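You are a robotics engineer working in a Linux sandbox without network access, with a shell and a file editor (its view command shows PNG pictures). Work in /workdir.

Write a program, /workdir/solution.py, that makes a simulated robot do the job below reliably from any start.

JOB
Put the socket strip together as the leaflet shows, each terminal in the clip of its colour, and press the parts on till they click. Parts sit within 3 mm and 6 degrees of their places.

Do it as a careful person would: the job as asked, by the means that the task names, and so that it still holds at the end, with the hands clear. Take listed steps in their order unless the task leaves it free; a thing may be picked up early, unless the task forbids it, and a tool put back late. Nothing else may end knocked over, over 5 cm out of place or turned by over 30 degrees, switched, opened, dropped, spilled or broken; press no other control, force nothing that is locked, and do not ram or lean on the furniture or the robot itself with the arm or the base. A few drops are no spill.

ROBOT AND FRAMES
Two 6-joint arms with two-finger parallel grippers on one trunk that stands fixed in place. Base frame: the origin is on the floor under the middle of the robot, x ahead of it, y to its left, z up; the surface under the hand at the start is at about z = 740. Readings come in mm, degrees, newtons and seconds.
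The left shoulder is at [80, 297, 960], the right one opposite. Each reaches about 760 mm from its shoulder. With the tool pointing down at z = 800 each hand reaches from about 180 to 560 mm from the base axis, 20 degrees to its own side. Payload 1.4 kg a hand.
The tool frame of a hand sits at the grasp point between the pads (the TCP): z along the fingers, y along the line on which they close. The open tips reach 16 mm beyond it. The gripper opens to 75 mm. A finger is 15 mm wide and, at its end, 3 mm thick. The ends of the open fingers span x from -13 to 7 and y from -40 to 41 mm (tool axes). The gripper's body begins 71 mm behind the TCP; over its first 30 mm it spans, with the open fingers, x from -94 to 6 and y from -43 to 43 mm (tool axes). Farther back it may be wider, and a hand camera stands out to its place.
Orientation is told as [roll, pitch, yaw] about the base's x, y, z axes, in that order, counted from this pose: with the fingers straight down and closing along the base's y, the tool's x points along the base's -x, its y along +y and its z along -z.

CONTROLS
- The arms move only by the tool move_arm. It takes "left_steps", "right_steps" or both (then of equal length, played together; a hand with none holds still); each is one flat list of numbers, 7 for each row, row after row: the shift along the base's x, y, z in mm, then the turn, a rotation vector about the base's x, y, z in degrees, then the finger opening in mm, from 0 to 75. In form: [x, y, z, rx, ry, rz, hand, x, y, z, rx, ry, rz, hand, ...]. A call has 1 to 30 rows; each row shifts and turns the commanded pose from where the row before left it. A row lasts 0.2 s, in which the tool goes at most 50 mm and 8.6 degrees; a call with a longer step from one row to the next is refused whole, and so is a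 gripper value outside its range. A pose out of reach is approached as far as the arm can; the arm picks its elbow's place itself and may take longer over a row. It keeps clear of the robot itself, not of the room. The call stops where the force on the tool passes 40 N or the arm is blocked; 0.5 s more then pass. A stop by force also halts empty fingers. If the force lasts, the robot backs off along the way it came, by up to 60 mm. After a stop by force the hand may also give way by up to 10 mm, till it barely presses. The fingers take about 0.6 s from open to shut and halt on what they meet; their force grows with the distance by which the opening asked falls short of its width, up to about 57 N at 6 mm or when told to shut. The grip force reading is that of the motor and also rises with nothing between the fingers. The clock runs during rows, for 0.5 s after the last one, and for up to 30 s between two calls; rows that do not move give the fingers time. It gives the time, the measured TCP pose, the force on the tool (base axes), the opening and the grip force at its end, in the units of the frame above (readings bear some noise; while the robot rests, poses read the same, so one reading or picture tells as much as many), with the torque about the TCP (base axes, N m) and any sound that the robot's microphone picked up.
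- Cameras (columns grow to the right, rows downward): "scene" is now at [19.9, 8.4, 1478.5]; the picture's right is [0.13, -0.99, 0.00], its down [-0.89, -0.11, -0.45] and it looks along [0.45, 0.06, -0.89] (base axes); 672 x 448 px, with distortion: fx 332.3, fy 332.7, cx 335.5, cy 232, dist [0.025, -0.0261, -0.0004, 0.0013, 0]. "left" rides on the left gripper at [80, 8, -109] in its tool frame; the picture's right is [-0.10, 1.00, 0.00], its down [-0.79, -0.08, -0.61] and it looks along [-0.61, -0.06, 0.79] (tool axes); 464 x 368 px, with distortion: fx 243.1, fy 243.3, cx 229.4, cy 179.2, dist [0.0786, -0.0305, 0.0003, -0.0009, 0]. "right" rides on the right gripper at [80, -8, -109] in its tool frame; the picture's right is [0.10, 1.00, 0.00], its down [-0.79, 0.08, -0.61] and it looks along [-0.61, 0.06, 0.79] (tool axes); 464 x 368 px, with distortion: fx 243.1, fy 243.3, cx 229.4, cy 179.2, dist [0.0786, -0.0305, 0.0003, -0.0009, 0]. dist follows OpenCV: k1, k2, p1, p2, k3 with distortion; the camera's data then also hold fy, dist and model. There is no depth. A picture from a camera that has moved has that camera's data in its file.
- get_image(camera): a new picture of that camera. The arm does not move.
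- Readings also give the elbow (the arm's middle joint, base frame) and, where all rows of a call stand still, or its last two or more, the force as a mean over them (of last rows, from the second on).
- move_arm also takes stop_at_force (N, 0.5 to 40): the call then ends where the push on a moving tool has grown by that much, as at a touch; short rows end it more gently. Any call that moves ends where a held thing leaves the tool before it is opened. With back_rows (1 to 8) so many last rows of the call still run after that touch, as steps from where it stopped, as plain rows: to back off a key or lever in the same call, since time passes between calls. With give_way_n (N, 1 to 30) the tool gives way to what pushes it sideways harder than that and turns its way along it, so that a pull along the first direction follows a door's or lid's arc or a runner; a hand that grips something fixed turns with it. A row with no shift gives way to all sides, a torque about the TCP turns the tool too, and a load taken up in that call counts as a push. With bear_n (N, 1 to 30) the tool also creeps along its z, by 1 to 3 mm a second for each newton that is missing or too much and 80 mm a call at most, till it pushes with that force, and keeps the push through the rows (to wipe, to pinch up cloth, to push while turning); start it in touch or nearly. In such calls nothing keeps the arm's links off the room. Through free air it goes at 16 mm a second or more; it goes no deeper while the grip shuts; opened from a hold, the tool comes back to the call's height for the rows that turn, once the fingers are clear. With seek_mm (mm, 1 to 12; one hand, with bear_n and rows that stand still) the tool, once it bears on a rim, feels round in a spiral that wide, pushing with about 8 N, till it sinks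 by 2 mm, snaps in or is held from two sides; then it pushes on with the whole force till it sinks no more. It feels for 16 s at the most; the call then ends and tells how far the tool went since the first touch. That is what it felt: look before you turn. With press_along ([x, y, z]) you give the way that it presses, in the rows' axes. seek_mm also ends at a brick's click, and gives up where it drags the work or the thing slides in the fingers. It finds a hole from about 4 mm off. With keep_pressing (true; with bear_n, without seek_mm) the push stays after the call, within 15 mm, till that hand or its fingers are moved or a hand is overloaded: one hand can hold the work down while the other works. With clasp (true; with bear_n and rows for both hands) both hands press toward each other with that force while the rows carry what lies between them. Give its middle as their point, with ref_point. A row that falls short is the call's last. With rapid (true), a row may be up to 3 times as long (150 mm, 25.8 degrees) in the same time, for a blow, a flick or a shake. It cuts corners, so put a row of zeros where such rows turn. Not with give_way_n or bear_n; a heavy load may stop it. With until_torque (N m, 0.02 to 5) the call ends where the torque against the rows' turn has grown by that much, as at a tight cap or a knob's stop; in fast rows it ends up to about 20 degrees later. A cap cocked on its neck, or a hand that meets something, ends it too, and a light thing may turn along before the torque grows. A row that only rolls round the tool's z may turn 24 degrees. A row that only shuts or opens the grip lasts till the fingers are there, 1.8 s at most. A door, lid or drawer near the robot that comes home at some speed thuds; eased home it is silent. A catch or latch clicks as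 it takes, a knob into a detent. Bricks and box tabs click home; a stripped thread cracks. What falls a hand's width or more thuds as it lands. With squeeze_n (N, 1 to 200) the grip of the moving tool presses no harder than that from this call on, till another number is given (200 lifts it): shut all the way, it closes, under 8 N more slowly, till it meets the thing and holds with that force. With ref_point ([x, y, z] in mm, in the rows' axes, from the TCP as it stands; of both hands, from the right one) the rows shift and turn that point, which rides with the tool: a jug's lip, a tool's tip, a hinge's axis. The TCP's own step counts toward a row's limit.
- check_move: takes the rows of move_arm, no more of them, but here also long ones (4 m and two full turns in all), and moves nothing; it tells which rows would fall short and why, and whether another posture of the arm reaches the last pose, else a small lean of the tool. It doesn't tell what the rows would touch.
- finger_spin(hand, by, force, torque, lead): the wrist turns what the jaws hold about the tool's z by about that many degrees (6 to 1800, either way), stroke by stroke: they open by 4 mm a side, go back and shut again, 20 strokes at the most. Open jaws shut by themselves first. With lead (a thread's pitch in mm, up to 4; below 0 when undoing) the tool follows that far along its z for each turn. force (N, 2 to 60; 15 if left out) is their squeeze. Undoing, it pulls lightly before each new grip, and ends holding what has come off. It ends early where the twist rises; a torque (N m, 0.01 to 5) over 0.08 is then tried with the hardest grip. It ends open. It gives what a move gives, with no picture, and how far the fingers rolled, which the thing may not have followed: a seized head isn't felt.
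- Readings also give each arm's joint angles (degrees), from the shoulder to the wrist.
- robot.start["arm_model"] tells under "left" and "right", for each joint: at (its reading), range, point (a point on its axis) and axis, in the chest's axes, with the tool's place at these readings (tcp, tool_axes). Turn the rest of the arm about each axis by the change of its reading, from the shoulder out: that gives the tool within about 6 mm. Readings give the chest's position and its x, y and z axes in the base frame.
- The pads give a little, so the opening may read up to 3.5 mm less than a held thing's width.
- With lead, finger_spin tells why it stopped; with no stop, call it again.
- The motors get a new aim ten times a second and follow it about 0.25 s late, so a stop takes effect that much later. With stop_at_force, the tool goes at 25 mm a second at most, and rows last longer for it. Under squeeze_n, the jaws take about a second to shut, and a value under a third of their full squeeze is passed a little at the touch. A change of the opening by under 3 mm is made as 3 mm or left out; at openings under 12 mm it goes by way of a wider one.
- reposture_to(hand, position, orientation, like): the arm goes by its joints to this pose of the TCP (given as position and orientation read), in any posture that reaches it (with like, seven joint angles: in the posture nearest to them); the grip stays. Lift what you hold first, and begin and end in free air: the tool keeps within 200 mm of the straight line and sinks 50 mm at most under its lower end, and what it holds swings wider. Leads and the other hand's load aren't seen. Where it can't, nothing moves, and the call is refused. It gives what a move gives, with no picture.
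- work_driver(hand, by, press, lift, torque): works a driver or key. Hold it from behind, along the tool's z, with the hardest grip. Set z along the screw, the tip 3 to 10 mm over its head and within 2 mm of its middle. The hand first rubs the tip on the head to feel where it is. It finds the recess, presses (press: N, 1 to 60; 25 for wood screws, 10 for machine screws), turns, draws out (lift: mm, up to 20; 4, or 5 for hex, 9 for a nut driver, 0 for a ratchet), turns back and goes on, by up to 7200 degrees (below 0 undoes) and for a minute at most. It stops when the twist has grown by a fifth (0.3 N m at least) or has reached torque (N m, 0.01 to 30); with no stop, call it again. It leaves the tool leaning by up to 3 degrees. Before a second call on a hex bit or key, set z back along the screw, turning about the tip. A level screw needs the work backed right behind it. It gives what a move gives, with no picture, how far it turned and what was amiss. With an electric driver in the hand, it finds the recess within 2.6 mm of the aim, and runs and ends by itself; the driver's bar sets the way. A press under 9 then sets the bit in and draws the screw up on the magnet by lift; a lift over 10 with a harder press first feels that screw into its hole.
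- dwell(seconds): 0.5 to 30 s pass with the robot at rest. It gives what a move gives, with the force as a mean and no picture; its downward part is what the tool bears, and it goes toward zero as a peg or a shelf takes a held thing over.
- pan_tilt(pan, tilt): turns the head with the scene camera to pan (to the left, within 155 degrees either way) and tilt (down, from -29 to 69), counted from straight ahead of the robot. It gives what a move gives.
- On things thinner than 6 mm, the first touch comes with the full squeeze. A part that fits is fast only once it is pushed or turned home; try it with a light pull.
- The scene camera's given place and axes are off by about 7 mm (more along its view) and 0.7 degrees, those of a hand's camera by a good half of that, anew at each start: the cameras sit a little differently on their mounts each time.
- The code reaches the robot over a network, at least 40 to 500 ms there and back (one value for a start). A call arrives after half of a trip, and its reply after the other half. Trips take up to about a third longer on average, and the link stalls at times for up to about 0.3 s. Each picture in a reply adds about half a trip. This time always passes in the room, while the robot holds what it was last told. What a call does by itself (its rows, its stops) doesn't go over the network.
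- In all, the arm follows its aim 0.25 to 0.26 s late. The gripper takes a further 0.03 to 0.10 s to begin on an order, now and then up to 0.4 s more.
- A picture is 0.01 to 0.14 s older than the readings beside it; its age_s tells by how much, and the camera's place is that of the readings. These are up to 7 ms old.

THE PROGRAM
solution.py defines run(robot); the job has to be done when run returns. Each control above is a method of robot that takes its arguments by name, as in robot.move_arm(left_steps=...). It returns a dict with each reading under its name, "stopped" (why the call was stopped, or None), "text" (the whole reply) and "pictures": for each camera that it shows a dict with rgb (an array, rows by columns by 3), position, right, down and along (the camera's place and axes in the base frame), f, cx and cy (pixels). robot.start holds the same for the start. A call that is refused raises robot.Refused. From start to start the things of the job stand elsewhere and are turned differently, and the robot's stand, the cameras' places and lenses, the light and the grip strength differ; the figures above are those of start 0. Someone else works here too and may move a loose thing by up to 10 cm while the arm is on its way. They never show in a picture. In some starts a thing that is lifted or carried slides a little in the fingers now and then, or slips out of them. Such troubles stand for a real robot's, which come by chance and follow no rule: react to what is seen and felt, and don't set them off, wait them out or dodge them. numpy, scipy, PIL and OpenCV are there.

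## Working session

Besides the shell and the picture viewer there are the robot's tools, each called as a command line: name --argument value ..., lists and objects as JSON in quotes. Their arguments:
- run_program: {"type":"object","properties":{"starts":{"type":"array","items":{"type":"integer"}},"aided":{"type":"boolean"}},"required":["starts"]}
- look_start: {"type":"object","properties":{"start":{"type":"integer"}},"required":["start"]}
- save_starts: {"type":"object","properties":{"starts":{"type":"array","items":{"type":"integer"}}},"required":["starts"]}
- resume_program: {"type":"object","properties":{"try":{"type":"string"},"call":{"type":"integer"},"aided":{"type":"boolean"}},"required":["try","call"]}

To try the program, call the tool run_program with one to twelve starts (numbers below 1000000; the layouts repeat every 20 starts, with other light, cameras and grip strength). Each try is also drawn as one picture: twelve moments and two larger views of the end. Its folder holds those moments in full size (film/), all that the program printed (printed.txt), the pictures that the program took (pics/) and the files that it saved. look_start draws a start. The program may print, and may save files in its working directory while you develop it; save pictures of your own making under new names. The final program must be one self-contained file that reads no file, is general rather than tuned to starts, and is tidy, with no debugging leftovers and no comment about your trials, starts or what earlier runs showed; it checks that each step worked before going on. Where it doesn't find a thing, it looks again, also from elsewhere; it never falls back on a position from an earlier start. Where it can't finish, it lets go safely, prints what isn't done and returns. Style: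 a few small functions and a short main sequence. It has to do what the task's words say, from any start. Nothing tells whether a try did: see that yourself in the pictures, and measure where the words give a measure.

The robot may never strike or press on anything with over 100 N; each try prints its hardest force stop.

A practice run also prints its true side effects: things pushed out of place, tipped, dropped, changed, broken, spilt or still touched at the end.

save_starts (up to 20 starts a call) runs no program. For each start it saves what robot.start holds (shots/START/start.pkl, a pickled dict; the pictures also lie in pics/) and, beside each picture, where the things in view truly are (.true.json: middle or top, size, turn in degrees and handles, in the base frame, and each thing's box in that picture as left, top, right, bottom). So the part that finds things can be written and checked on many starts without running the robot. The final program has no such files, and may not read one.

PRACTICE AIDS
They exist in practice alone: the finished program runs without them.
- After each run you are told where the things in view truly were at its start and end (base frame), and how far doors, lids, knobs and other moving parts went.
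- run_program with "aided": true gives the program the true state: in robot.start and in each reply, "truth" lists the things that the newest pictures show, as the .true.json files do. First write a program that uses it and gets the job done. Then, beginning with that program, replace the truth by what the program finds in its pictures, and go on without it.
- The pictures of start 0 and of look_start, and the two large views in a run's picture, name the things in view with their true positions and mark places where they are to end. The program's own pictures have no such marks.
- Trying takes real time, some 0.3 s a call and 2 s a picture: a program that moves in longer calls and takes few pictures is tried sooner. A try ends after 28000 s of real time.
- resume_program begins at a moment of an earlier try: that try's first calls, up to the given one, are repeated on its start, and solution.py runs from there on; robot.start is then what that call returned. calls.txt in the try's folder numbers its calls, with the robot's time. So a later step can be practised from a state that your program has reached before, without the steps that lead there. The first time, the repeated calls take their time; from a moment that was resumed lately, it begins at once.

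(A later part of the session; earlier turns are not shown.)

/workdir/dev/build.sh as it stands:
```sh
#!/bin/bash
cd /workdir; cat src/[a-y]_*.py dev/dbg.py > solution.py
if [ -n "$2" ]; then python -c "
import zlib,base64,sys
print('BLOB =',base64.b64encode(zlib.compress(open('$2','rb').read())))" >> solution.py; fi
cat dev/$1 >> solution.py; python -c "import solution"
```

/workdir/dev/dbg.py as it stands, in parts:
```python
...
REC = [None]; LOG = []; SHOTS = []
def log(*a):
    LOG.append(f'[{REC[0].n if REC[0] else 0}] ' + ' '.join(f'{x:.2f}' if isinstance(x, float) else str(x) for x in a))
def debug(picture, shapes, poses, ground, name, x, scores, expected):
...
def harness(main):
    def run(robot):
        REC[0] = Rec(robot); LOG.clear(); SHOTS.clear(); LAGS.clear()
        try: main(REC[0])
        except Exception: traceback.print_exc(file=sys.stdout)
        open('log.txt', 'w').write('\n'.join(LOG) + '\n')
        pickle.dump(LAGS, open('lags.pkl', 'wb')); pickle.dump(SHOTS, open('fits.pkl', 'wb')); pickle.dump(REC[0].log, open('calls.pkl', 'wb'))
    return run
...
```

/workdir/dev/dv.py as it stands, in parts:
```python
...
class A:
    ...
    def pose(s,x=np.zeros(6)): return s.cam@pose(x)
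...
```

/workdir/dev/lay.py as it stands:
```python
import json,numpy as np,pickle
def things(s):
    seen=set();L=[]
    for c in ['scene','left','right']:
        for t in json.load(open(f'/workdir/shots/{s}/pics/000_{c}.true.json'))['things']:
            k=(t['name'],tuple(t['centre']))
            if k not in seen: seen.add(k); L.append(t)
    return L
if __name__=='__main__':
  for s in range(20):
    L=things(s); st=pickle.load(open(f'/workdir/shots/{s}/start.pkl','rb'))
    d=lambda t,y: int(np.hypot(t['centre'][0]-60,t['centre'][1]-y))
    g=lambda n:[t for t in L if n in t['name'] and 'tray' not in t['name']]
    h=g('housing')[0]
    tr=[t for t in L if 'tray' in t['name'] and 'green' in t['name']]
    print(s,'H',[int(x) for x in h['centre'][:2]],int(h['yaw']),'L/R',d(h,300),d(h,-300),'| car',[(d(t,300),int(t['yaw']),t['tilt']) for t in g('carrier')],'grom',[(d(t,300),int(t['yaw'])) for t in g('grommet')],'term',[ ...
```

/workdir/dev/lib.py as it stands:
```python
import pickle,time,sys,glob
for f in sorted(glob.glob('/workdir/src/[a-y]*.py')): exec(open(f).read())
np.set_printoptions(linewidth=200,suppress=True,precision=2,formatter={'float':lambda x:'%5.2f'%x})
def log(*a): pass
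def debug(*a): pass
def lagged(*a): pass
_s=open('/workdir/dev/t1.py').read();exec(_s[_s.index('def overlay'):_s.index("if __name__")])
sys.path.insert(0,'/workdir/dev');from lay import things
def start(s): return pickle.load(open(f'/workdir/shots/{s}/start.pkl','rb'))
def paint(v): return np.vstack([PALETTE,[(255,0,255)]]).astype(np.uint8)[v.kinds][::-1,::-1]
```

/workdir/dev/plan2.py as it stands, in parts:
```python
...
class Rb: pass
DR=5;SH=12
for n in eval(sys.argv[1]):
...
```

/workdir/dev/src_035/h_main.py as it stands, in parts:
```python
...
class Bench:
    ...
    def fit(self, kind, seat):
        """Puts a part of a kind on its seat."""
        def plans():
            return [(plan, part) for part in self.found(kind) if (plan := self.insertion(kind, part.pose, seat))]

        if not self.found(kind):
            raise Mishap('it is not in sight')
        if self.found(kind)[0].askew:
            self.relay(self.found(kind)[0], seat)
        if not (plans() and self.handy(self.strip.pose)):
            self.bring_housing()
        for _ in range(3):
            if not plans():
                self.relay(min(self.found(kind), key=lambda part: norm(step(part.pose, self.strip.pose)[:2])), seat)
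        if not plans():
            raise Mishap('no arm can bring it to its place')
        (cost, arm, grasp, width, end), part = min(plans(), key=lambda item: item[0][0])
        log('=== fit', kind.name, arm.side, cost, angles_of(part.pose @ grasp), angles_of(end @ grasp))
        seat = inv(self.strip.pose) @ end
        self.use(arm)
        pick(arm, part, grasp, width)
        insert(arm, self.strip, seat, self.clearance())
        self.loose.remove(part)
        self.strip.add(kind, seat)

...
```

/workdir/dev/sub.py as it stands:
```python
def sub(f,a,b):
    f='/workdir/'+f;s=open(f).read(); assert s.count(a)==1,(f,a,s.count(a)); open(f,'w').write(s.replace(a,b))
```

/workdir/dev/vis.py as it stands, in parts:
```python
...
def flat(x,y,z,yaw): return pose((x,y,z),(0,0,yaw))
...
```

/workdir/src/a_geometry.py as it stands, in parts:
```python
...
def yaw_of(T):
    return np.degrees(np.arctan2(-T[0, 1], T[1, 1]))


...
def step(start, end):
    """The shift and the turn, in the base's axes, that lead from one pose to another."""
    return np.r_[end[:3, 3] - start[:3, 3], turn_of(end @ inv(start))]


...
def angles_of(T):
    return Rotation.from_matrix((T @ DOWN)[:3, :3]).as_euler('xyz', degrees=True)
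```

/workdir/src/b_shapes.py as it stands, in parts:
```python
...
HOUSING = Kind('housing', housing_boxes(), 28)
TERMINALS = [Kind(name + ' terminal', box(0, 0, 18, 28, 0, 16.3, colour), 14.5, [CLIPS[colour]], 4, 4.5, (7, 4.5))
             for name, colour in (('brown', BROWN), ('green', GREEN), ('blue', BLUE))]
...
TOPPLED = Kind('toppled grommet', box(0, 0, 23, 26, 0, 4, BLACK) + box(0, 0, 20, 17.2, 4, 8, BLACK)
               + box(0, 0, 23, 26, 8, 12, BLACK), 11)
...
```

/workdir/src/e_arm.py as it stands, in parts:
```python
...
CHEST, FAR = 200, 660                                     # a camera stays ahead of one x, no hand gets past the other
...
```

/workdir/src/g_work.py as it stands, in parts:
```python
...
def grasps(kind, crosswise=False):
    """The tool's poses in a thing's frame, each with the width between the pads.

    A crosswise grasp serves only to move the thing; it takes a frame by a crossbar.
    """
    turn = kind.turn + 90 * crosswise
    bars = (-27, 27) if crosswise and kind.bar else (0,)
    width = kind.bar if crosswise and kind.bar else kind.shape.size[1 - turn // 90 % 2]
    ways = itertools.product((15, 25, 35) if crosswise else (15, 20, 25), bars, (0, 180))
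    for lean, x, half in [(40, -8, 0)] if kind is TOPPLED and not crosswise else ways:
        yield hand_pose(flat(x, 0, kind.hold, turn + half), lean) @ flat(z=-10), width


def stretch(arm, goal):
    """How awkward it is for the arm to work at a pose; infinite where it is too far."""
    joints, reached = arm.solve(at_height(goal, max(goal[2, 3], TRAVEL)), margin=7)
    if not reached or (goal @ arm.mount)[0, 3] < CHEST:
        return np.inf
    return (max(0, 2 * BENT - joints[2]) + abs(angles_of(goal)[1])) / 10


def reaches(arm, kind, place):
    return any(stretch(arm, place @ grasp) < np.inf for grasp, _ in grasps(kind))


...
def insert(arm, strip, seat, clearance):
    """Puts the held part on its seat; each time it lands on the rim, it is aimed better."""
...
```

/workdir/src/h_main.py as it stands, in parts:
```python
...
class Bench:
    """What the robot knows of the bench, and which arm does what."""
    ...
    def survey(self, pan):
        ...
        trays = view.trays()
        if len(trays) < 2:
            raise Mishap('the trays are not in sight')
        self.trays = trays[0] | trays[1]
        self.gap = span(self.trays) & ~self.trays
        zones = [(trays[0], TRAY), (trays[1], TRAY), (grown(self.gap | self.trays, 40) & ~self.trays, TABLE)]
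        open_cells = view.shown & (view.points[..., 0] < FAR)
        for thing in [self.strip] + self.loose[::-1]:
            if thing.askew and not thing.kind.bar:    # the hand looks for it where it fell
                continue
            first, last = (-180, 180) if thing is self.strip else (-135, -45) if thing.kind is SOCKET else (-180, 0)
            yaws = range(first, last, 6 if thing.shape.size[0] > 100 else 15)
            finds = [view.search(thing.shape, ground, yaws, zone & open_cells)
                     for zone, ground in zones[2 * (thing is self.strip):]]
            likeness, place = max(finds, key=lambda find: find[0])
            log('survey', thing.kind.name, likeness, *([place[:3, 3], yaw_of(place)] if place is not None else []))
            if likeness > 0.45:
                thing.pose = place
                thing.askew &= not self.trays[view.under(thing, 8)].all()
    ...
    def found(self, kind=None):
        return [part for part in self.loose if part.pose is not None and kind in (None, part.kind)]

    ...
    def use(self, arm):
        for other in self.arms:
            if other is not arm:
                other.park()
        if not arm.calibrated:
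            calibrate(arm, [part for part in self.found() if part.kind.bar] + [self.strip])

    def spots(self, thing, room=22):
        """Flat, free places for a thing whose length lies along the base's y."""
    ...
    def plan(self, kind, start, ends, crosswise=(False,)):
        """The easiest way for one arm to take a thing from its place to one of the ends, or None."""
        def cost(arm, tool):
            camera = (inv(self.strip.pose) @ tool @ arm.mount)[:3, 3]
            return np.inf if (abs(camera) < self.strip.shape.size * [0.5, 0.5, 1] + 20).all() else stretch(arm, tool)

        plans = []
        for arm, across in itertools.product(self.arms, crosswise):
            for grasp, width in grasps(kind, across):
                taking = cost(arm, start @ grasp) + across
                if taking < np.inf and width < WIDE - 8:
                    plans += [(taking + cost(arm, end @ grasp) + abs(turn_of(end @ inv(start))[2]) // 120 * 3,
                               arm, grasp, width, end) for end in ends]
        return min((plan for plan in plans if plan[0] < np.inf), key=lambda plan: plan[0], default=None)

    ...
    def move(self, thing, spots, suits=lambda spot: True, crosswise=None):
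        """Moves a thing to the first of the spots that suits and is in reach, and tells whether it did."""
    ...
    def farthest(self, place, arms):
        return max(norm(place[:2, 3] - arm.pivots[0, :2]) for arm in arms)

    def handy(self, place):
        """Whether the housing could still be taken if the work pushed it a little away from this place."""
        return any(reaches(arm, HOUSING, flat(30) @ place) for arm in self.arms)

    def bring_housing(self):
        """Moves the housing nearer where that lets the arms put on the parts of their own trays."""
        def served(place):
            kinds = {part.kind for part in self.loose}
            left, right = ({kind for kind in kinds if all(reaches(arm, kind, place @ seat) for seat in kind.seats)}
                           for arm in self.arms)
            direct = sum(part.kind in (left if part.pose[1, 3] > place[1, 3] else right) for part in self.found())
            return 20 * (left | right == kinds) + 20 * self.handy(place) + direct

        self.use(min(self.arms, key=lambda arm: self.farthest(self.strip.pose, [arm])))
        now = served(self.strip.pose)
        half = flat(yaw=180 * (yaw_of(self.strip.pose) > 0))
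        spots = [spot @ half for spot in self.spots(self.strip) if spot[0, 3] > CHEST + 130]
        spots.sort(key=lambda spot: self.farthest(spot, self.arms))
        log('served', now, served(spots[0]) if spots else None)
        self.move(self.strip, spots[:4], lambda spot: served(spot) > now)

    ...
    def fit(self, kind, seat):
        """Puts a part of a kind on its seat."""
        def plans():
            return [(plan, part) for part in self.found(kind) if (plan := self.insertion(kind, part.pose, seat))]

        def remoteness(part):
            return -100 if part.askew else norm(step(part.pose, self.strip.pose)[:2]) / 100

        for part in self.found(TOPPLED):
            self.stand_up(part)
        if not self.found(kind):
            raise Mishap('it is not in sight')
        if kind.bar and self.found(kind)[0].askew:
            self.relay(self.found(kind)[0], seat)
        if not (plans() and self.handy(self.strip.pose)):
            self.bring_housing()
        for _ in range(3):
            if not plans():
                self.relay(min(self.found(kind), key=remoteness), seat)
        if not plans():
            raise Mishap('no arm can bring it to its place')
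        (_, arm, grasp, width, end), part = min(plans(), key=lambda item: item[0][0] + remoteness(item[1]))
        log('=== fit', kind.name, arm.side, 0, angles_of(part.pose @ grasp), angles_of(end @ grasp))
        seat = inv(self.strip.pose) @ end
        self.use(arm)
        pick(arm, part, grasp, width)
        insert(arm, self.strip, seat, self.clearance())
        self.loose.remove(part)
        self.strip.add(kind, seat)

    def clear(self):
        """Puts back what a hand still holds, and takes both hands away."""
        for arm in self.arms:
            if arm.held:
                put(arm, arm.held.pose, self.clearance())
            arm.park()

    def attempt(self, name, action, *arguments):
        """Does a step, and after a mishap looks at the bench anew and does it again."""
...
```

View /workdir/start0/pics/000_scene.png

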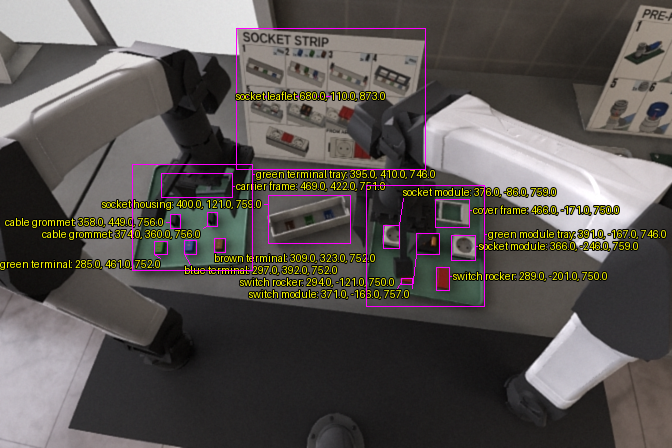

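```bash
cd /workdir && cp -r src dev/src_049 && cp dev/src_046/b_shapes.py dev/src_046/e_arm.py dev/src_046/f_look.py dev/src_046/g_work.py src/ && python - <<'E'
exec(open('dev/sub.py').read())
sub('src/h_main.py',"""            if thing.askew and not thing.kind.bar:    # the hand looks for it where it fell
                continue
""","")
sub('src/h_main.py',"return -100 if part.askew else norm(step(part.pose, self.strip.pose)[:2]) / 100","return norm(step(part.pose, self.strip.pose)[:2]) / 100")
sub('src/h_main.py',"if kind.bar and self.found(kind)[0].askew:","if self.found(kind)[0].askew:")
E
diff -ru dev/src_046 src; (timeout 550 python dev/plan2.py 'range(2000,2040)' > /tmp/p_a.txt 2>&1 & timeout 550 python dev/plan2.py 'range(2040,2080)' > /tmp/p_b.txt 2>&1; wait); cat /tmp/p_a.txt /tmp/p_b.txt | wc -l; grep -h FAIL /tmp/p_a.txt /tmp/p_b.txt | cut -c1-600; head -5 /tmp/p_a.txt
```

```text
diff -ru dev/src_046/h_main.py src/h_main.py
--- dev/src_046/h_main.py	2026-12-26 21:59:44.526907467 +0000
+++ src/h_main.py	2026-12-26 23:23:10.966051752 +0000
@@ -53,13 +53,13 @@
         if not arm.calibrated:
             calibrate(arm, [part for part in self.found() if part.kind.bar] + [self.strip])
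 
-    def spots(self, thing):
+    def spots(self, thing, room=22):
         """Flat, free places for a thing whose length lies along the base's y."""
         blocked = ~grown(self.trays | self.gap, 5 if thing is self.strip else 28)
         blocked |= grown(self.trays, 6) & grown(~self.trays, 10)
         for other in self.found() + [self.strip]:
             blocked |= self.view.under(other, 4) & (other is not thing)
-        free = ~grown(blocked, thing.shape.size[1] / 2 + 22, thing.shape.size[0] / 2 + 12)
+        free = ~grown(blocked, thing.shape.size[1] / 2 + room, thing.shape.size[0] / 2 + 12)
         free &= ~self.trays | (thing is not self.strip)
         points = np.where(self.trays[..., None], self.view.points + [0, 0, TRAY_FLOOR - TABLE_TOP], self.view.points)
         return [flat(*point, -90) for point in points[::3, ::3][free[::3, ::3]]]
@@ -126,10 +126,13 @@
         taker = next((arm for arm in (giver, other) if reaches(arm, part.kind, self.strip.pose @ seat)), None)
         if taker is None:
             raise Mishap('no arm reaches its place')
-        spots = sorted(self.spots(part), key=lambda spot: max(self.farthest(spot, [giver, taker]), 380)
-                       + 0.1 * norm(step(spot, part.pose)[:2]))
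-        if not self.move(part, spots, lambda spot: self.insertion(part.kind, spot, seat)):
-            self.move(part, spots, lambda spot: self.farthest(spot, [taker]) < self.farthest(part.pose, [taker]) - 15)
+        aims = (lambda spot: self.insertion(part.kind, spot, seat),
+                lambda spot: self.farthest(spot, [taker]) < self.farthest(part.pose, [taker]) - 15)
+        for room, suits in itertools.product((22, 12), aims):
+            spots = sorted(self.spots(part, room), key=lambda spot: max(self.farthest(spot, [giver, taker]), 380)
+                           + 0.1 * norm(step(spot, part.pose)[:2]))
+            if self.move(part, spots, suits):
+                return
 
     def stand_up(self, part):
         """Sets a toppled grommet on its foot; where no hand can get behind it, it is first turned round."""
@@ -149,6 +152,9 @@
         def plans():
             return [(plan, part) for part in self.found(kind) if (plan := self.insertion(kind, part.pose, seat))]
 
+        def remoteness(part):
+            return norm(step(part.pose, self.strip.pose)[:2]) / 100
+
         for part in self.found(TOPPLED):
             self.stand_up(part)
         if not self.found(kind):
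@@ -159,11 +165,11 @@
             self.bring_housing()
         for _ in range(3):
             if not plans():
-                self.relay(min(self.found(kind), key=lambda part: norm(step(part.pose, self.strip.pose)[:2])), seat)
+                self.relay(min(self.found(kind), key=remoteness), seat)
         if not plans():
             raise Mishap('no arm can bring it to its place')
-        (cost, arm, grasp, width, end), part = min(plans(), key=lambda item: item[0][0])
-        log('=== fit', kind.name, arm.side, cost, angles_of(part.pose @ grasp), angles_of(end @ grasp))
+        (_, arm, grasp, width, end), part = min(plans(), key=lambda item: item[0][0] + remoteness(item[1]))
+        log('=== fit', kind.name, arm.side, 0, angles_of(part.pose @ grasp), angles_of(end @ grasp))
         seat = inv(self.strip.pose) @ end
         self.use(arm)
         pick(arm, part, grasp, width)
80
2000 [16 10] <hous l [416 131]>[337  95]> brl grl bll grl grl cal sol sor swr rol ror cor 4s
2001 [  2 -14] <hous l [429 177]>[337 125]> brl grl bll grl grl cal sol sor swr rol ror cor 4s
2002 [  1 -15] <hous l [465   3]>[352  -2]> brl grl bll grl grl cal sor sor swr ror ror cor 4s
2003 [-3 -1] <hous l [499  48]>[360  20]> brl grl bll grl grl <carr l [581 329]>[435 327]> cal sor sor swr ror ror cor 5s
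2004 [2 8] <hous l [461 182]>[360 125]> brl grl bll grl grl <carr l [551 485]>[405 462]> cal sol sor swr rol ror cor 5s
```

```bash
cd /workdir && sed 's/DR=5;SH=12/DR=8;SH=20/' dev/plan2.py > dev/plan3.py && (timeout 560 python dev/plan3.py 'range(3000,3090)' > /tmp/p_a.txt 2>&1 & timeout 560 python dev/plan3.py 'range(3100,3190)' > /tmp/p_b.txt 2>&1; wait); cat /tmp/p_a.txt /tmp/p_b.txt | wc -l; grep -h -E 'FAIL|Error' /tmp/p_a.txt /tmp/p_b.txt | cut -c1-900
```

```text
180
3012 [29  1] brl grl bll grl grl <carr l [583 449]>[427 215]> cal FAIL socket no arm reaches its place strip [555 149] parts [[505, -26], [476, -183]] 5s
3126 [51  7] brl FAIL green terminal no arm reaches its place strip [533 -49] parts [[459, 328]] 3s
3131 [-9 22] brl grl bll grl grl FAIL carrier no arm reaches its place strip [571 164] parts [[601, 478]] 6s
```

```bash
cd /workdir && python dev/lay.py | cut -c1-60; cat > /tmp/q.py <<'E'
import sys
s=open('/workdir/dev/plan3.py').read()
s=s.replace("def log(*a):","def log(*a):\n    if a[0]=='served': OUT.append(f'[served {a[1:]} at {b.strip.pose[:2,3].astype(int)} yaw {yaw_of(b.strip.pose):.0f} reach {[reaches(x,HOUSING,b.strip.pose) for x in b.arms]} nspots {len(b.spots(b.strip))}]')")
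exec(s)
E
python /tmp/q.py '[3012,3126,3131]'
```

```text
0 H [400, 121] -65 L/R 384 541 | car [(426, -80, 0)] grom [(
1 H [427, 192] -81 L/R 382 613 | car [(485, -81, 0)] grom [(
2 H [464, 19] -86 L/R 492 514 | car [(496, 58, 0)] grom [(40
3 H [503, 50] -59 L/R 508 564 | car [(525, -88, 0)] grom [(4
4 H [459, 174] -64 L/R 418 619 | car [(520, -84, 0)] grom [(
5 H [431, -7] -76 L/R 481 472 | car [(464, -89, 0)] grom [(3
6 H [475, -51] -76 L/R 543 483 | car [(521, -94, 0)] grom [(
7 H [437, 85] -95 L/R 433 538 | car [(456, -83, 0)] grom [(3
8 H [462, 78] -112 L/R 459 551 | car [(500, -91, 0)] grom [(
9 H [441, 126] -91 L/R 418 571 | car [(398, -76, 0)] grom [(
10 H [432, 169] -79 L/R 394 598 | car [(448, -88, 0)] grom [
11 H [528, 155] -99 L/R 489 652 | car [(572, -76, 0)] grom [
12 H [471, 168] -122 L/R 431 622 | car [(515, -99, 0)] grom 
13 H [366, 173] -127 L/R 331 563 | car [(457, -89, 0)] grom 
14 H [360, 55] -93 L/R 387 464 | car [(428, -89, 0)] grom [(
15 H [472, 41] -61 L/R 486 534 | car [(503, 79, 0)] grom [(3
16 H [372, 61] -96 L/R 393 477 | car [(391, -85, 0)] grom [(
17 H [412, 53] -74 L/R 430 498 | car [(438, -100, 0)] grom [
18 H [493, 108] -98 L/R 473 594 | car [(530, -89, 0)] grom [
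19 H [436, 167] -114 L/R 398 599 | car [(469, -93, 0)] grom 
3012 [29  1] [served (46, 46) at [500 169] yaw -122 reach [True, False] nspots 282] brl grl bll grl [served (2, 42) at [552 151] yaw -128 reach [True, False] nspots 265] grl [served (1, 41) at [556 149] yaw -127 reach [True, False] nspots 241] <carr l [583 449]>[427 215]> cal [served (0, 40) at [555 149] yaw -128 reach [True, False] nspots 241] FAIL socket no arm reaches its place strip [555 149] parts [[505, -26], [476, -183]] 5s
3126 [51  7] [served (1, 52) at [526 -43] yaw -76 reach [False, False] nspots 329] [served (1, 52) at [526 -43] yaw -76 reach [False, False] nspots 329] brl [served (0, 51) at [533 -49] yaw -71 reach [False, False] nspots 329] FAIL green terminal no arm reaches its place strip [533 -49] parts [[459, 328]] 3s
3131 [-9 22] [served (46, 46) at [518 177] yaw -99 reach [True, False] nspots 144] brl grl [served (3, 44) at [550 171] yaw -102 reach [False, False] nspots 144] bll [served (2, 43) at [556 168] yaw -103 reach [False, False] nspots 144] grl [served (1, 42) at [557 164] yaw -103 reach [False, False] nspots 127] grl [served (0, 41) at [571 164] yaw -103 reach [False, False] nspots 84] FAIL carrier no arm reaches its place strip [571 164] parts [[601, 478]] 6s
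```

```bash
cd /workdir && cat > /tmp/q.py <<'E'
import sys
s=open('/workdir/dev/plan3.py').read()
s=s.replace("def log(*a):","""def log(*a):
    if a[0]=='served' and a[1]<20:
        sp=sorted([q for q in b.spots(b.strip) if q[0,3]>CHEST+130],key=lambda q:b.farthest(q,b.arms))
        for arm in b.arms:
          for cw in (False,True):
            for g,w in grasps(HOUSING,cw):
                t=stretch(arm,b.strip.pose@g)
                if t<np.inf: print(arm.side,cw,w,angles_of(b.strip.pose@g),t,[round(stretch(arm,q@g),1) for q in sp[:60:6]])
        print([q[:2,3].astype(int).tolist() for q in sp[:60:6]])
""")
exec(s)
E
python /tmp/q.py '[3012]'
```

```text
left False 59.0 [ 0.00 -20.00 52.25] 4.290737929782639 [inf, inf, inf, inf, inf, inf, np.float64(2.0), np.float64(2.0), np.float64(2.0), np.float64(2.0)]
left False 59.0 [ 0.00 -25.00 52.25] 4.281859678545837 [inf, inf, inf, inf, inf, inf, inf, inf, inf, inf]
left True 190.0 [ 0.00 -15.00 -37.75] 3.3389546616687538 [np.float64(1.5), np.float64(1.5), np.float64(1.5), np.float64(1.5), np.float64(1.5), np.float64(1.5), np.float64(1.5), np.float64(1.5), np.float64(1.5), np.float64(1.5)]
left True 190.0 [ 0.00 -25.00 -37.75] 2.4999999999999996 [np.float64(2.5), np.float64(2.5), np.float64(2.5), np.float64(2.5), np.float64(2.5), np.float64(2.5), np.float64(2.5), np.float64(2.5), np.float64(2.5), np.float64(2.5)]
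left True 190.0 [-0.00 -35.00 -37.75] 3.499999999999999 [np.float64(3.5), np.float64(3.5), np.float64(3.5), np.float64(3.5), np.float64(3.5), np.float64(3.5), np.float64(3.5), np.float64(3.5), np.float64(3.5), np.float64(3.5)]
[[390, 162], [412, 162], [405, 177], [405, 185], [412, 185], [420, 185], [405, 200], [390, 215], [427, 192], [442, 185]]
left False 59.0 [ 0.00 -20.00 52.86] 4.66241914153927 [inf, inf, inf, inf, inf, inf, np.float64(2.0), np.float64(2.0), inf, np.float64(2.0)]
left False 59.0 [ 0.00 -25.00 52.86] 4.615194247848727 [inf, inf, inf, inf, inf, inf, inf, inf, inf, inf]
left True 190.0 [ 0.00 -15.00 -37.14] 3.6186434455460272 [np.float64(1.5), np.float64(1.5), np.float64(1.5), np.float64(1.5), np.float64(1.5), np.float64(1.5), np.float64(1.5), np.float64(1.5), np.float64(1.5), np.float64(1.5)]
left True 190.0 [ 0.00 -25.00 -37.14] 2.4999999999999996 [np.float64(2.5), np.float64(2.5), np.float64(2.5), np.float64(2.5), np.float64(2.5), np.float64(2.5), np.float64(2.5), np.float64(2.5), np.float64(2.5), np.float64(2.5)]
left True 190.0 [-0.00 -35.00 -37.14] 3.5 [np.float64(3.5), np.float64(3.5), np.float64(3.5), np.float64(3.5), np.float64(3.5), np.float64(3.5), np.float64(3.5), np.float64(3.5), np.float64(3.5), np.float64(3.5)]
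[[390, 162], [412, 162], [405, 177], [405, 185], [412, 185], [420, 185], [405, 200], [390, 215], [465, 162], [412, 207]]
left False 59.0 [ 0.00 -20.00 51.55] 4.497442934277184 [inf, inf, inf, inf, inf, inf, np.float64(2.0), np.float64(2.0), inf, np.float64(2.0)]
left False 59.0 [ 0.00 -25.00 51.55] 4.43907010690979 [inf, inf, inf, inf, inf, inf, inf, inf, inf, inf]
left True 190.0 [-0.00 -15.00 -38.45] 3.5632633199637835 [np.float64(1.5), np.float64(1.5), np.float64(1.5), np.float64(1.5), np.float64(1.5), np.float64(1.5), np.float64(1.5), np.float64(1.5), np.float64(1.5), np.float64(1.5)]
left True 190.0 [-0.00 -25.00 -38.45] 2.4999999999999996 [np.float64(2.5), np.float64(2.5), np.float64(2.5), np.float64(2.5), np.float64(2.5), np.float64(2.5), np.float64(2.5), np.float64(2.5), np.float64(2.5), np.float64(2.5)]
left True 190.0 [-0.00 -35.00 -38.45] 3.499999999999998 [np.float64(3.5), np.float64(3.5), np.float64(3.5), np.float64(3.5), np.float64(3.5), np.float64(3.5), np.float64(3.5), np.float64(3.5), np.float64(3.5), np.float64(3.5)]
[[390, 162], [412, 162], [405, 177], [405, 185], [412, 185], [420, 185], [405, 200], [390, 215], [465, 162], [412, 207]]
3012 [29  1] brl grl bll grl grl <carr l [583 449]>[427 215]> cal FAIL socket no arm reaches its place strip [555 149] parts [[505, -26], [476, -183]] 5s
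```

```bash
cd /workdir && python - <<'E'
exec(open('dev/sub.py').read())
sub('src/h_main.py',"return 20 * (left | right == kinds) + 20 * self.handy(place) + direct","return 20 * (left | right == kinds) + 20 * self.handy(place) + self.handy(flat(30) @ place) + direct")
sub('src/h_main.py',"self.move(self.strip, spots[:4], lambda spot: served(spot) > now)","self.move(self.strip, spots[:4] if now >= 40 else spots, lambda spot: served(spot) > now)")
E
python dev/plan3.py '[3012,3126,3131]'; (timeout 500 python dev/plan3.py 'range(3200,3290)' > /tmp/p_a.txt 2>&1 & timeout 500 python dev/plan3.py 'range(3300,3390)' > /tmp/p_b.txt 2>&1; wait); cat /tmp/p_a.txt /tmp/p_b.txt | wc -l; grep -h -E 'FAIL|Error' /tmp/p_a.txt /tmp/p_b.txt | cut -c1-900
```

```text
3012 [29  1] brl grl bll grl <hous l [552 151]>[412 192]> grl <carr l [583 449]>[435 470]> cal <sock l [505 -26]>[502  80]> sol <sock r [ 476 -183]>[495 -32]> <sock l [494 -30]>[517  80]> sol <swit l [ 490 -105]>[517  80]> swl rol <rock r [ 404 -129]>[435 -10]> rol <cove r [ 584 -122]>[442 -92]> col 24s
3126 [51  7] brl FAIL green terminal no arm reaches its place strip [533 -49] parts [[459, 328]] 88s
3131 [-9 22] <hous l [518 177]>[397 177]> brl grl bll grl grl <carr l [601 478]>[465 447]> cal <sock r [530  -5]>[457   5]> sol sor <swit r [532 -84]>[457   5]> swl rol <rock r [ 453 -126]>[457  -2]> rol <cove r [606 -74]>[465 -55]> col 7s
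Still running in the background as job /tmp/bash_jobs.1000/38fe4f991c31 (pid 2936).
```

```bash
cd /workdir && sleep 60; cat /tmp/p_a.txt /tmp/p_b.txt | wc -l; grep -h -E 'FAIL|Error' /tmp/p_a.txt /tmp/p_b.txt | cut -c1-900; cat > dev/hr.py <<'E'
exec(open('/workdir/dev/lib.py').read())
class Rb: pass
rb=Rb();rb.start=start(0);b=Bench(rb)
print('pivots',[a.pivots[0] for a in b.arms])
for yaw in (-60,-75,-90,-105,-125):
    row=[]
    for y in (-80,-50,-25,0,25,50,100,150,200):
        x=440
        while any(reaches(a,HOUSING,flat(x+5,y,740,yaw)) for a in b.arms): x+=5
        row.append(x)
    print(yaw,row)
E
python dev/hr.py; python - <<'E'
import sys;sys.path.insert(0,'/workdir/dev')
from lay import things
for s in range(20):
    L=things(s)
    print(s,[(t['name'][:14],[int(v) for v in t['centre'][:2]],int(t['yaw'])) for t in L if 'housing' in t['name'] or 'tray' in t['name'] and 'green' in t['name'] or 'leaflet' in t['name'] and 'socket' in t['name']])
E
```

```text
173
3346 [ 61 -14] FAIL brown terminal no arm reaches its place strip [536 -65] parts [[465, 200]] 67s
3371 [ 36 -23] FAIL brown terminal no arm reaches its place strip [564 131] parts [[494, 322]] 53s
pivots [array([59.90, 299.90, 919.00]), array([59.90, -300.10, 919.00])]
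-60 [515, 505, 520, 535, 550, 560, 580, 590, 595]
-75 [520, 510, 510, 525, 535, 550, 565, 575, 580]
-90 [540, 530, 520, 510, 520, 530, 545, 560, 565]
-105 [560, 545, 535, 525, 510, 510, 530, 540, 555]
-125 [575, 565, 550, 540, 525, 510, 535, 560, 580]
0 [('socket housing', [400, 121], -65), ('green module t', [391, -167], -93), ('green terminal', [395, 410], -80), ('socket leaflet', [680, 110], -90)]
1 [('socket housing', [427, 192], -81), ('green module t', [443, -102], -84), ('green terminal', [439, 463], -81)]
2 [('socket housing', [464, 19], -86), ('green module t', [490, -269], -93), ('green terminal', [480, 290], -101)]
3 [('socket housing', [503, 50], -59), ('green module t', [485, -247], -99), ('green terminal', [510, 327], -88)]
4 [('socket housing', [459, 174], -64), ('green terminal', [475, 469], -84), ('green module t', [475, -132], -90)]
5 [('socket housing', [431, -7], -76), ('green module t', [432, -288], -76), ('green terminal', [448, 331], -89), ('socket leaflet', [724, 83], -90)]
6 [('socket housing', [475, -51], -76), ('green module t', [490, -325], -84), ('green terminal', [503, 244], -94)]
7 [('socket housing', [437, 85], -95), ('green terminal', [405, 367], -85), ('green module t', [399, -211], -83), ('socket leaflet', [680, 60], -90)]
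8 [('socket housing', [462, 78], -112), ('green module t', [475, -198], -88), ('green terminal', [478, 387], -91), ('socket leaflet', [778, 113], -89)]
9 [('socket housing', [441, 126], -91), ('green terminal', [356, 385], -88), ('green module t', [381, -148], -92), ('socket leaflet', [674, 104], -83)]
10 [('socket housing', [432, 169], -79), ('green module t', [400, -145], -93), ('green terminal', [411, 438], -88), ('socket leaflet', [680, 160], -90)]
11 [('socket housing', [528, 155], -99), ('green terminal', [538, 438], -76)]
12 [('socket housing', [471, 168], -122), ('green terminal', [479, 459], -99), ('green module t', [481, -110], -100)]
13 [('socket housing', [366, 173], -127), ('green module t', [413, -148], -89), ('green terminal', [409, 472], -89), ('socket leaflet', [680, 160], -90)]
14 [('socket housing', [360, 55], -93), ('green terminal', [412, 333], -89), ('green module t', [379, -195], -92), ('socket leaflet', [680, 60], -90)]
15 [('socket housing', [472, 41], -61), ('green terminal', [479, 345], -88), ('green module t', [482, -227], -87)]
16 [('socket housing', [372, 61], -96), ('green terminal', [376, 321], -85), ('green module t', [404, -212], -93), ('socket leaflet', [680, 46], -90)]
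17 [('socket housing', [412, 53], -74), ('green terminal', [424, 342], -100), ('green module t', [449, -215], -95), ('socket leaflet', [730, 163], -92)]
18 [('socket housing', [493, 108], -98), ('green terminal', [500, 427], -89), ('green module t', [476, -153], -89)]
19 [('socket housing', [436, 167], -114), ('green module t', [427, -140], -96), ('green terminal', [423, 475], -93)]
```

```bash
cd /workdir && python - <<'E'
exec(open('dev/sub.py').read())
sub('src/g_work.py','''    A crosswise grasp serves only to move the thing; it takes a frame by a crossbar.
    """
    turn = kind.turn + 90 * crosswise
    bars = (-27, 27) if crosswise and kind.bar else (0,)
    width = kind.bar if crosswise and kind.bar else kind.shape.size[1 - turn // 90 % 2]
    ways = itertools.product((15, 25, 35) if crosswise else (15, 20, 25), bars, (0, 180))
    for lean, x, half in [(40, -8, 0)] if kind is TOPPLED and not crosswise else ways:
''','''    A crosswise grasp serves only to move the thing; it takes a frame by a crossbar.
    The housing can also be taken near an end.
    """
    turn = kind.turn + 90 * crosswise
    places = (-27, 27) if crosswise and kind.bar else (0, -55, 55) if kind is HOUSING else (0,)
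    width = kind.bar if crosswise and kind.bar else kind.shape.size[1 - turn // 90 % 2]
    ways = itertools.product((15, 25, 35) if crosswise else (15, 20, 25), places, (0, 180))
    for lean, x, half in [(40, -8, 0)] if kind is TOPPLED and not crosswise else ways:
''')
E
python dev/hr.py
```

```text
pivots [array([59.90, 299.90, 919.00]), array([59.90, -300.10, 919.00])]
-60 [545, 565, 575, 585, 595, 605, 615, 625, 625]
-75 [525, 540, 555, 565, 570, 580, 590, 595, 595]
-90 [555, 550, 540, 535, 540, 550, 560, 565, 565]
-105 [585, 580, 570, 565, 550, 540, 530, 540, 555]
-125 [620, 610, 605, 595, 580, 570, 535, 570, 595]
```

```bash
cd /workdir && python - <<'E'
exec(open('dev/sub.py').read())
sub('src/h_main.py',"""                taking = cost(arm, start @ grasp) + across
""","""                taking = cost(arm, start @ grasp) + across + 10 * (abs(grasp[0, 3]) > 45)    # an end is the last resort
""")
sub('src/h_main.py',"return any(reaches(arm, HOUSING, flat(30) @ place) for arm in self.arms)","return any(reaches(arm, HOUSING, flat(40) @ place) for arm in self.arms)")
E
python dev/plan3.py '[3012,3126,3131,3346,3371]'; cat /tmp/p_a.txt /tmp/p_b.txt | grep -h -E 'FAIL|Error'; sed -n 1,200p dev/dbg.py
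```

```text
3012 [29  1] brl grl bll grl <hous l [552 151]>[390 162]> grl <carr l [583 449]>[435 470]> cal <sock l [505 -26]>[480  80]> sol sor <swit l [ 490 -105]>[487 102]> swl rol <rock r [ 404 -129]>[435 -10]> rol <cove r [ 584 -122]>[442 -92]> col 9s
3126 [51  7] <hous l [526 -43]>[427  -2]> brl grl bll grl grl <carr l [629 246]>[472 267]> cal sor sor swr ror ror <hous l [476  20]>[427  -2]> <cove r [ 616 -309]>[ 465 -317]> cor 7s
3131 [-9 22] <hous l [518 177]>[397 177]> brl grl bll grl grl <carr l [601 478]>[465 447]> cal <sock r [530  -5]>[457   5]> sol sor <swit r [532 -84]>[457   5]> swl rol <rock r [ 453 -126]>[457  -2]> rol <cove r [606 -74]>[465 -55]> col 9s
3346 [ 61 -14] FAIL brown terminal no arm reaches its place strip [536 -65] parts [[465, 200]] 113s
3371 [ 36 -23] FAIL brown terminal no arm reaches its place strip [564 131] parts [[494, 322]] 81s
3346 [ 61 -14] FAIL brown terminal no arm reaches its place strip [536 -65] parts [[465, 200]] 67s
3371 [ 36 -23] FAIL brown terminal no arm reaches its place strip [564 131] parts [[494, 322]] 53s
# ---- development aids
import pickle, sys, traceback
np.set_printoptions(linewidth=200, suppress=True, precision=2)
class Rec:
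    def __init__(s, robot):
        s.r = robot; s.start = robot.start; s.Refused = robot.Refused; s.n = 0; s.log = []; s.t = 0
    def __getattr__(s, name):
        if name.startswith('__'): raise AttributeError(name)
        def call(**kw):
            o = getattr(s.r, name)(**kw); s.n += 1; s.t = o.get('time', s.t)
            s.log.append((s.n, name, kw, {k: v for k, v in o.items() if k != 'pictures'}))
            return o
        return call
REC = [None]; LOG = []; SHOTS = []
def log(*a):
    LOG.append(f'[{REC[0].n if REC[0] else 0}] ' + ' '.join(f'{x:.2f}' if isinstance(x, float) else str(x) for x in a))
def debug(picture, shapes, poses, ground, name, x, scores, expected):
    log('   fit', len(SHOTS), name, x, 'score', scores, expected.round())
    SHOTS.append((REC[0].n, name, picture.data, picture.mask, [s.boxes for s in shapes], poses, ground))
LAGS = []
def lagged(arm, aims, before, touch, links):
    LAGS.append(dict(n=REC[0].n, side=arm.side, moved=aims[-1] != aims[0], way=arm.way, lag=arm.aim - arm.motors, before=before, q=arm.motors, touch=touch, rows=len(aims), err=arm.links - links, held=arm.held and arm.held.kind.name))
class _P(pickle.Pickler):
    def persistent_id(s, o):
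        if isinstance(o, Rec): return 'robot'
        if isinstance(o, type) and globals().get(o.__name__) is o: return 'class ' + o.__name__
        if isinstance(o, Shape):
            for k, v in globals().items():
                if v is o: return 'class ' + k
            for i, v in enumerate([HOUSING] + LEAFLET + [TOPPLED]):
                if v.shape is o: return 'shape %d' % i
        if isinstance(o, Kind): return 'kind %d' % ([HOUSING] + LEAFLET + [TOPPLED]).index(o)
    def reducer_override(s, o):
        if not isinstance(o, type) and globals().get(type(o).__name__) is type(o) and hasattr(o, '__dict__'):
            return object.__new__, (type(o),), o.__dict__
        return NotImplemented
class _U(pickle.Unpickler):
    def persistent_load(s, p):
        if p == 'robot': return REC[0]
        if p[0] == 'c': return globals()[p[6:]]
        k = ([HOUSING] + LEAFLET + [TOPPLED])[int(p.split()[1])]
        return k if p[0] == 'k' else k.shape
def checkpoint(name, state):
    with open(f'ck_{name}_{REC[0].n}.pkl', 'wb') as f: _P(f).dump(state)
    log('checkpoint', name)
def restore(blob):
    import io, base64, zlib
    return _U(io.BytesIO(zlib.decompress(base64.b64decode(blob)))).load()
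def show(a, tag=''):
    r = a.reply
    log(tag, 'pose', a.pose()[:3, 3], angles_of(a.pose()), 'lag', a.aim - a.motors, 'F', r[a.side + '_wrist_force'], 'w', a.width(), r['stopped'] or '', [l for l in r['text'].split('\n') if 'sound' in l or 'click' in l or 'reach' in l] or '')
def harness(main):
    def run(robot):
        REC[0] = Rec(robot); LOG.clear(); SHOTS.clear(); LAGS.clear()
        try: main(REC[0])
        except Exception: traceback.print_exc(file=sys.stdout)
        open('log.txt', 'w').write('\n'.join(LOG) + '\n')
        pickle.dump(LAGS, open('lags.pkl', 'wb')); pickle.dump(SHOTS, open('fits.pkl', 'wb')); pickle.dump(REC[0].log, open('calls.pkl', 'wb'))
    return run
def truth(robot, name):
    return [flat(*t['centre'][:2], t['foot_top_z'][0], t['yaw']) for t in robot.start['truth'] if name in t['name'] and 'tray' not in t['name']]
```

```bash
cd /workdir && python - <<'E'
exec(open('dev/sub.py').read())
sub('src/h_main.py',"spots[:4] if now >= 40 else spots, lambda","spots[:4 if now >= 40 else 90], lambda")
sub('src/h_main.py','''        def served(place):
''','''        def served(place):
            """How good a place is; 40 or more where all seats are in reach and the housing can be taken again."""
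''')
E
cat > dev/x13.py <<'E'
# sets the housing down as far out as an end grasp allows, and brings it back
def run(robot):
    bench = Bench(robot)
    def out():
        bench.use(min(bench.arms, key=lambda arm: bench.farthest(bench.strip.pose, [arm])))
        half = flat(yaw=180 * (yaw_of(bench.strip.pose) > 0))
        spots = [s @ half for s in bench.spots(bench.strip)]
        spots = [flat(d) @ s for s in spots[::7] for d in (0, 20, 40) if s[0, 3] + d < 585]
        spots.sort(key=lambda s: -min(bench.farthest(s, [a]) for a in bench.arms))
        spots = [s for s in spots if any(reaches(a, HOUSING, flat(8) @ s) for a in bench.arms)]
        print('out', bench.move(bench.strip, spots), bench.strip.pose[:2, 3])
        bench.outdated = True
    bench.attempt('out', out)
    bench.attempt('housing', bench.bring_housing)
    bench.attempt('t', bench.fit, TERMINALS[1], TERMINALS[1].seats[0])
    bench.clear()
    print(*[l for l in LOG if '===' in l or 'closed' in l or '!!' in l or 'served' in l], sep='\n')
run = harness(run)
E
dev/build.sh x13.py
```

```text
(no output)
```

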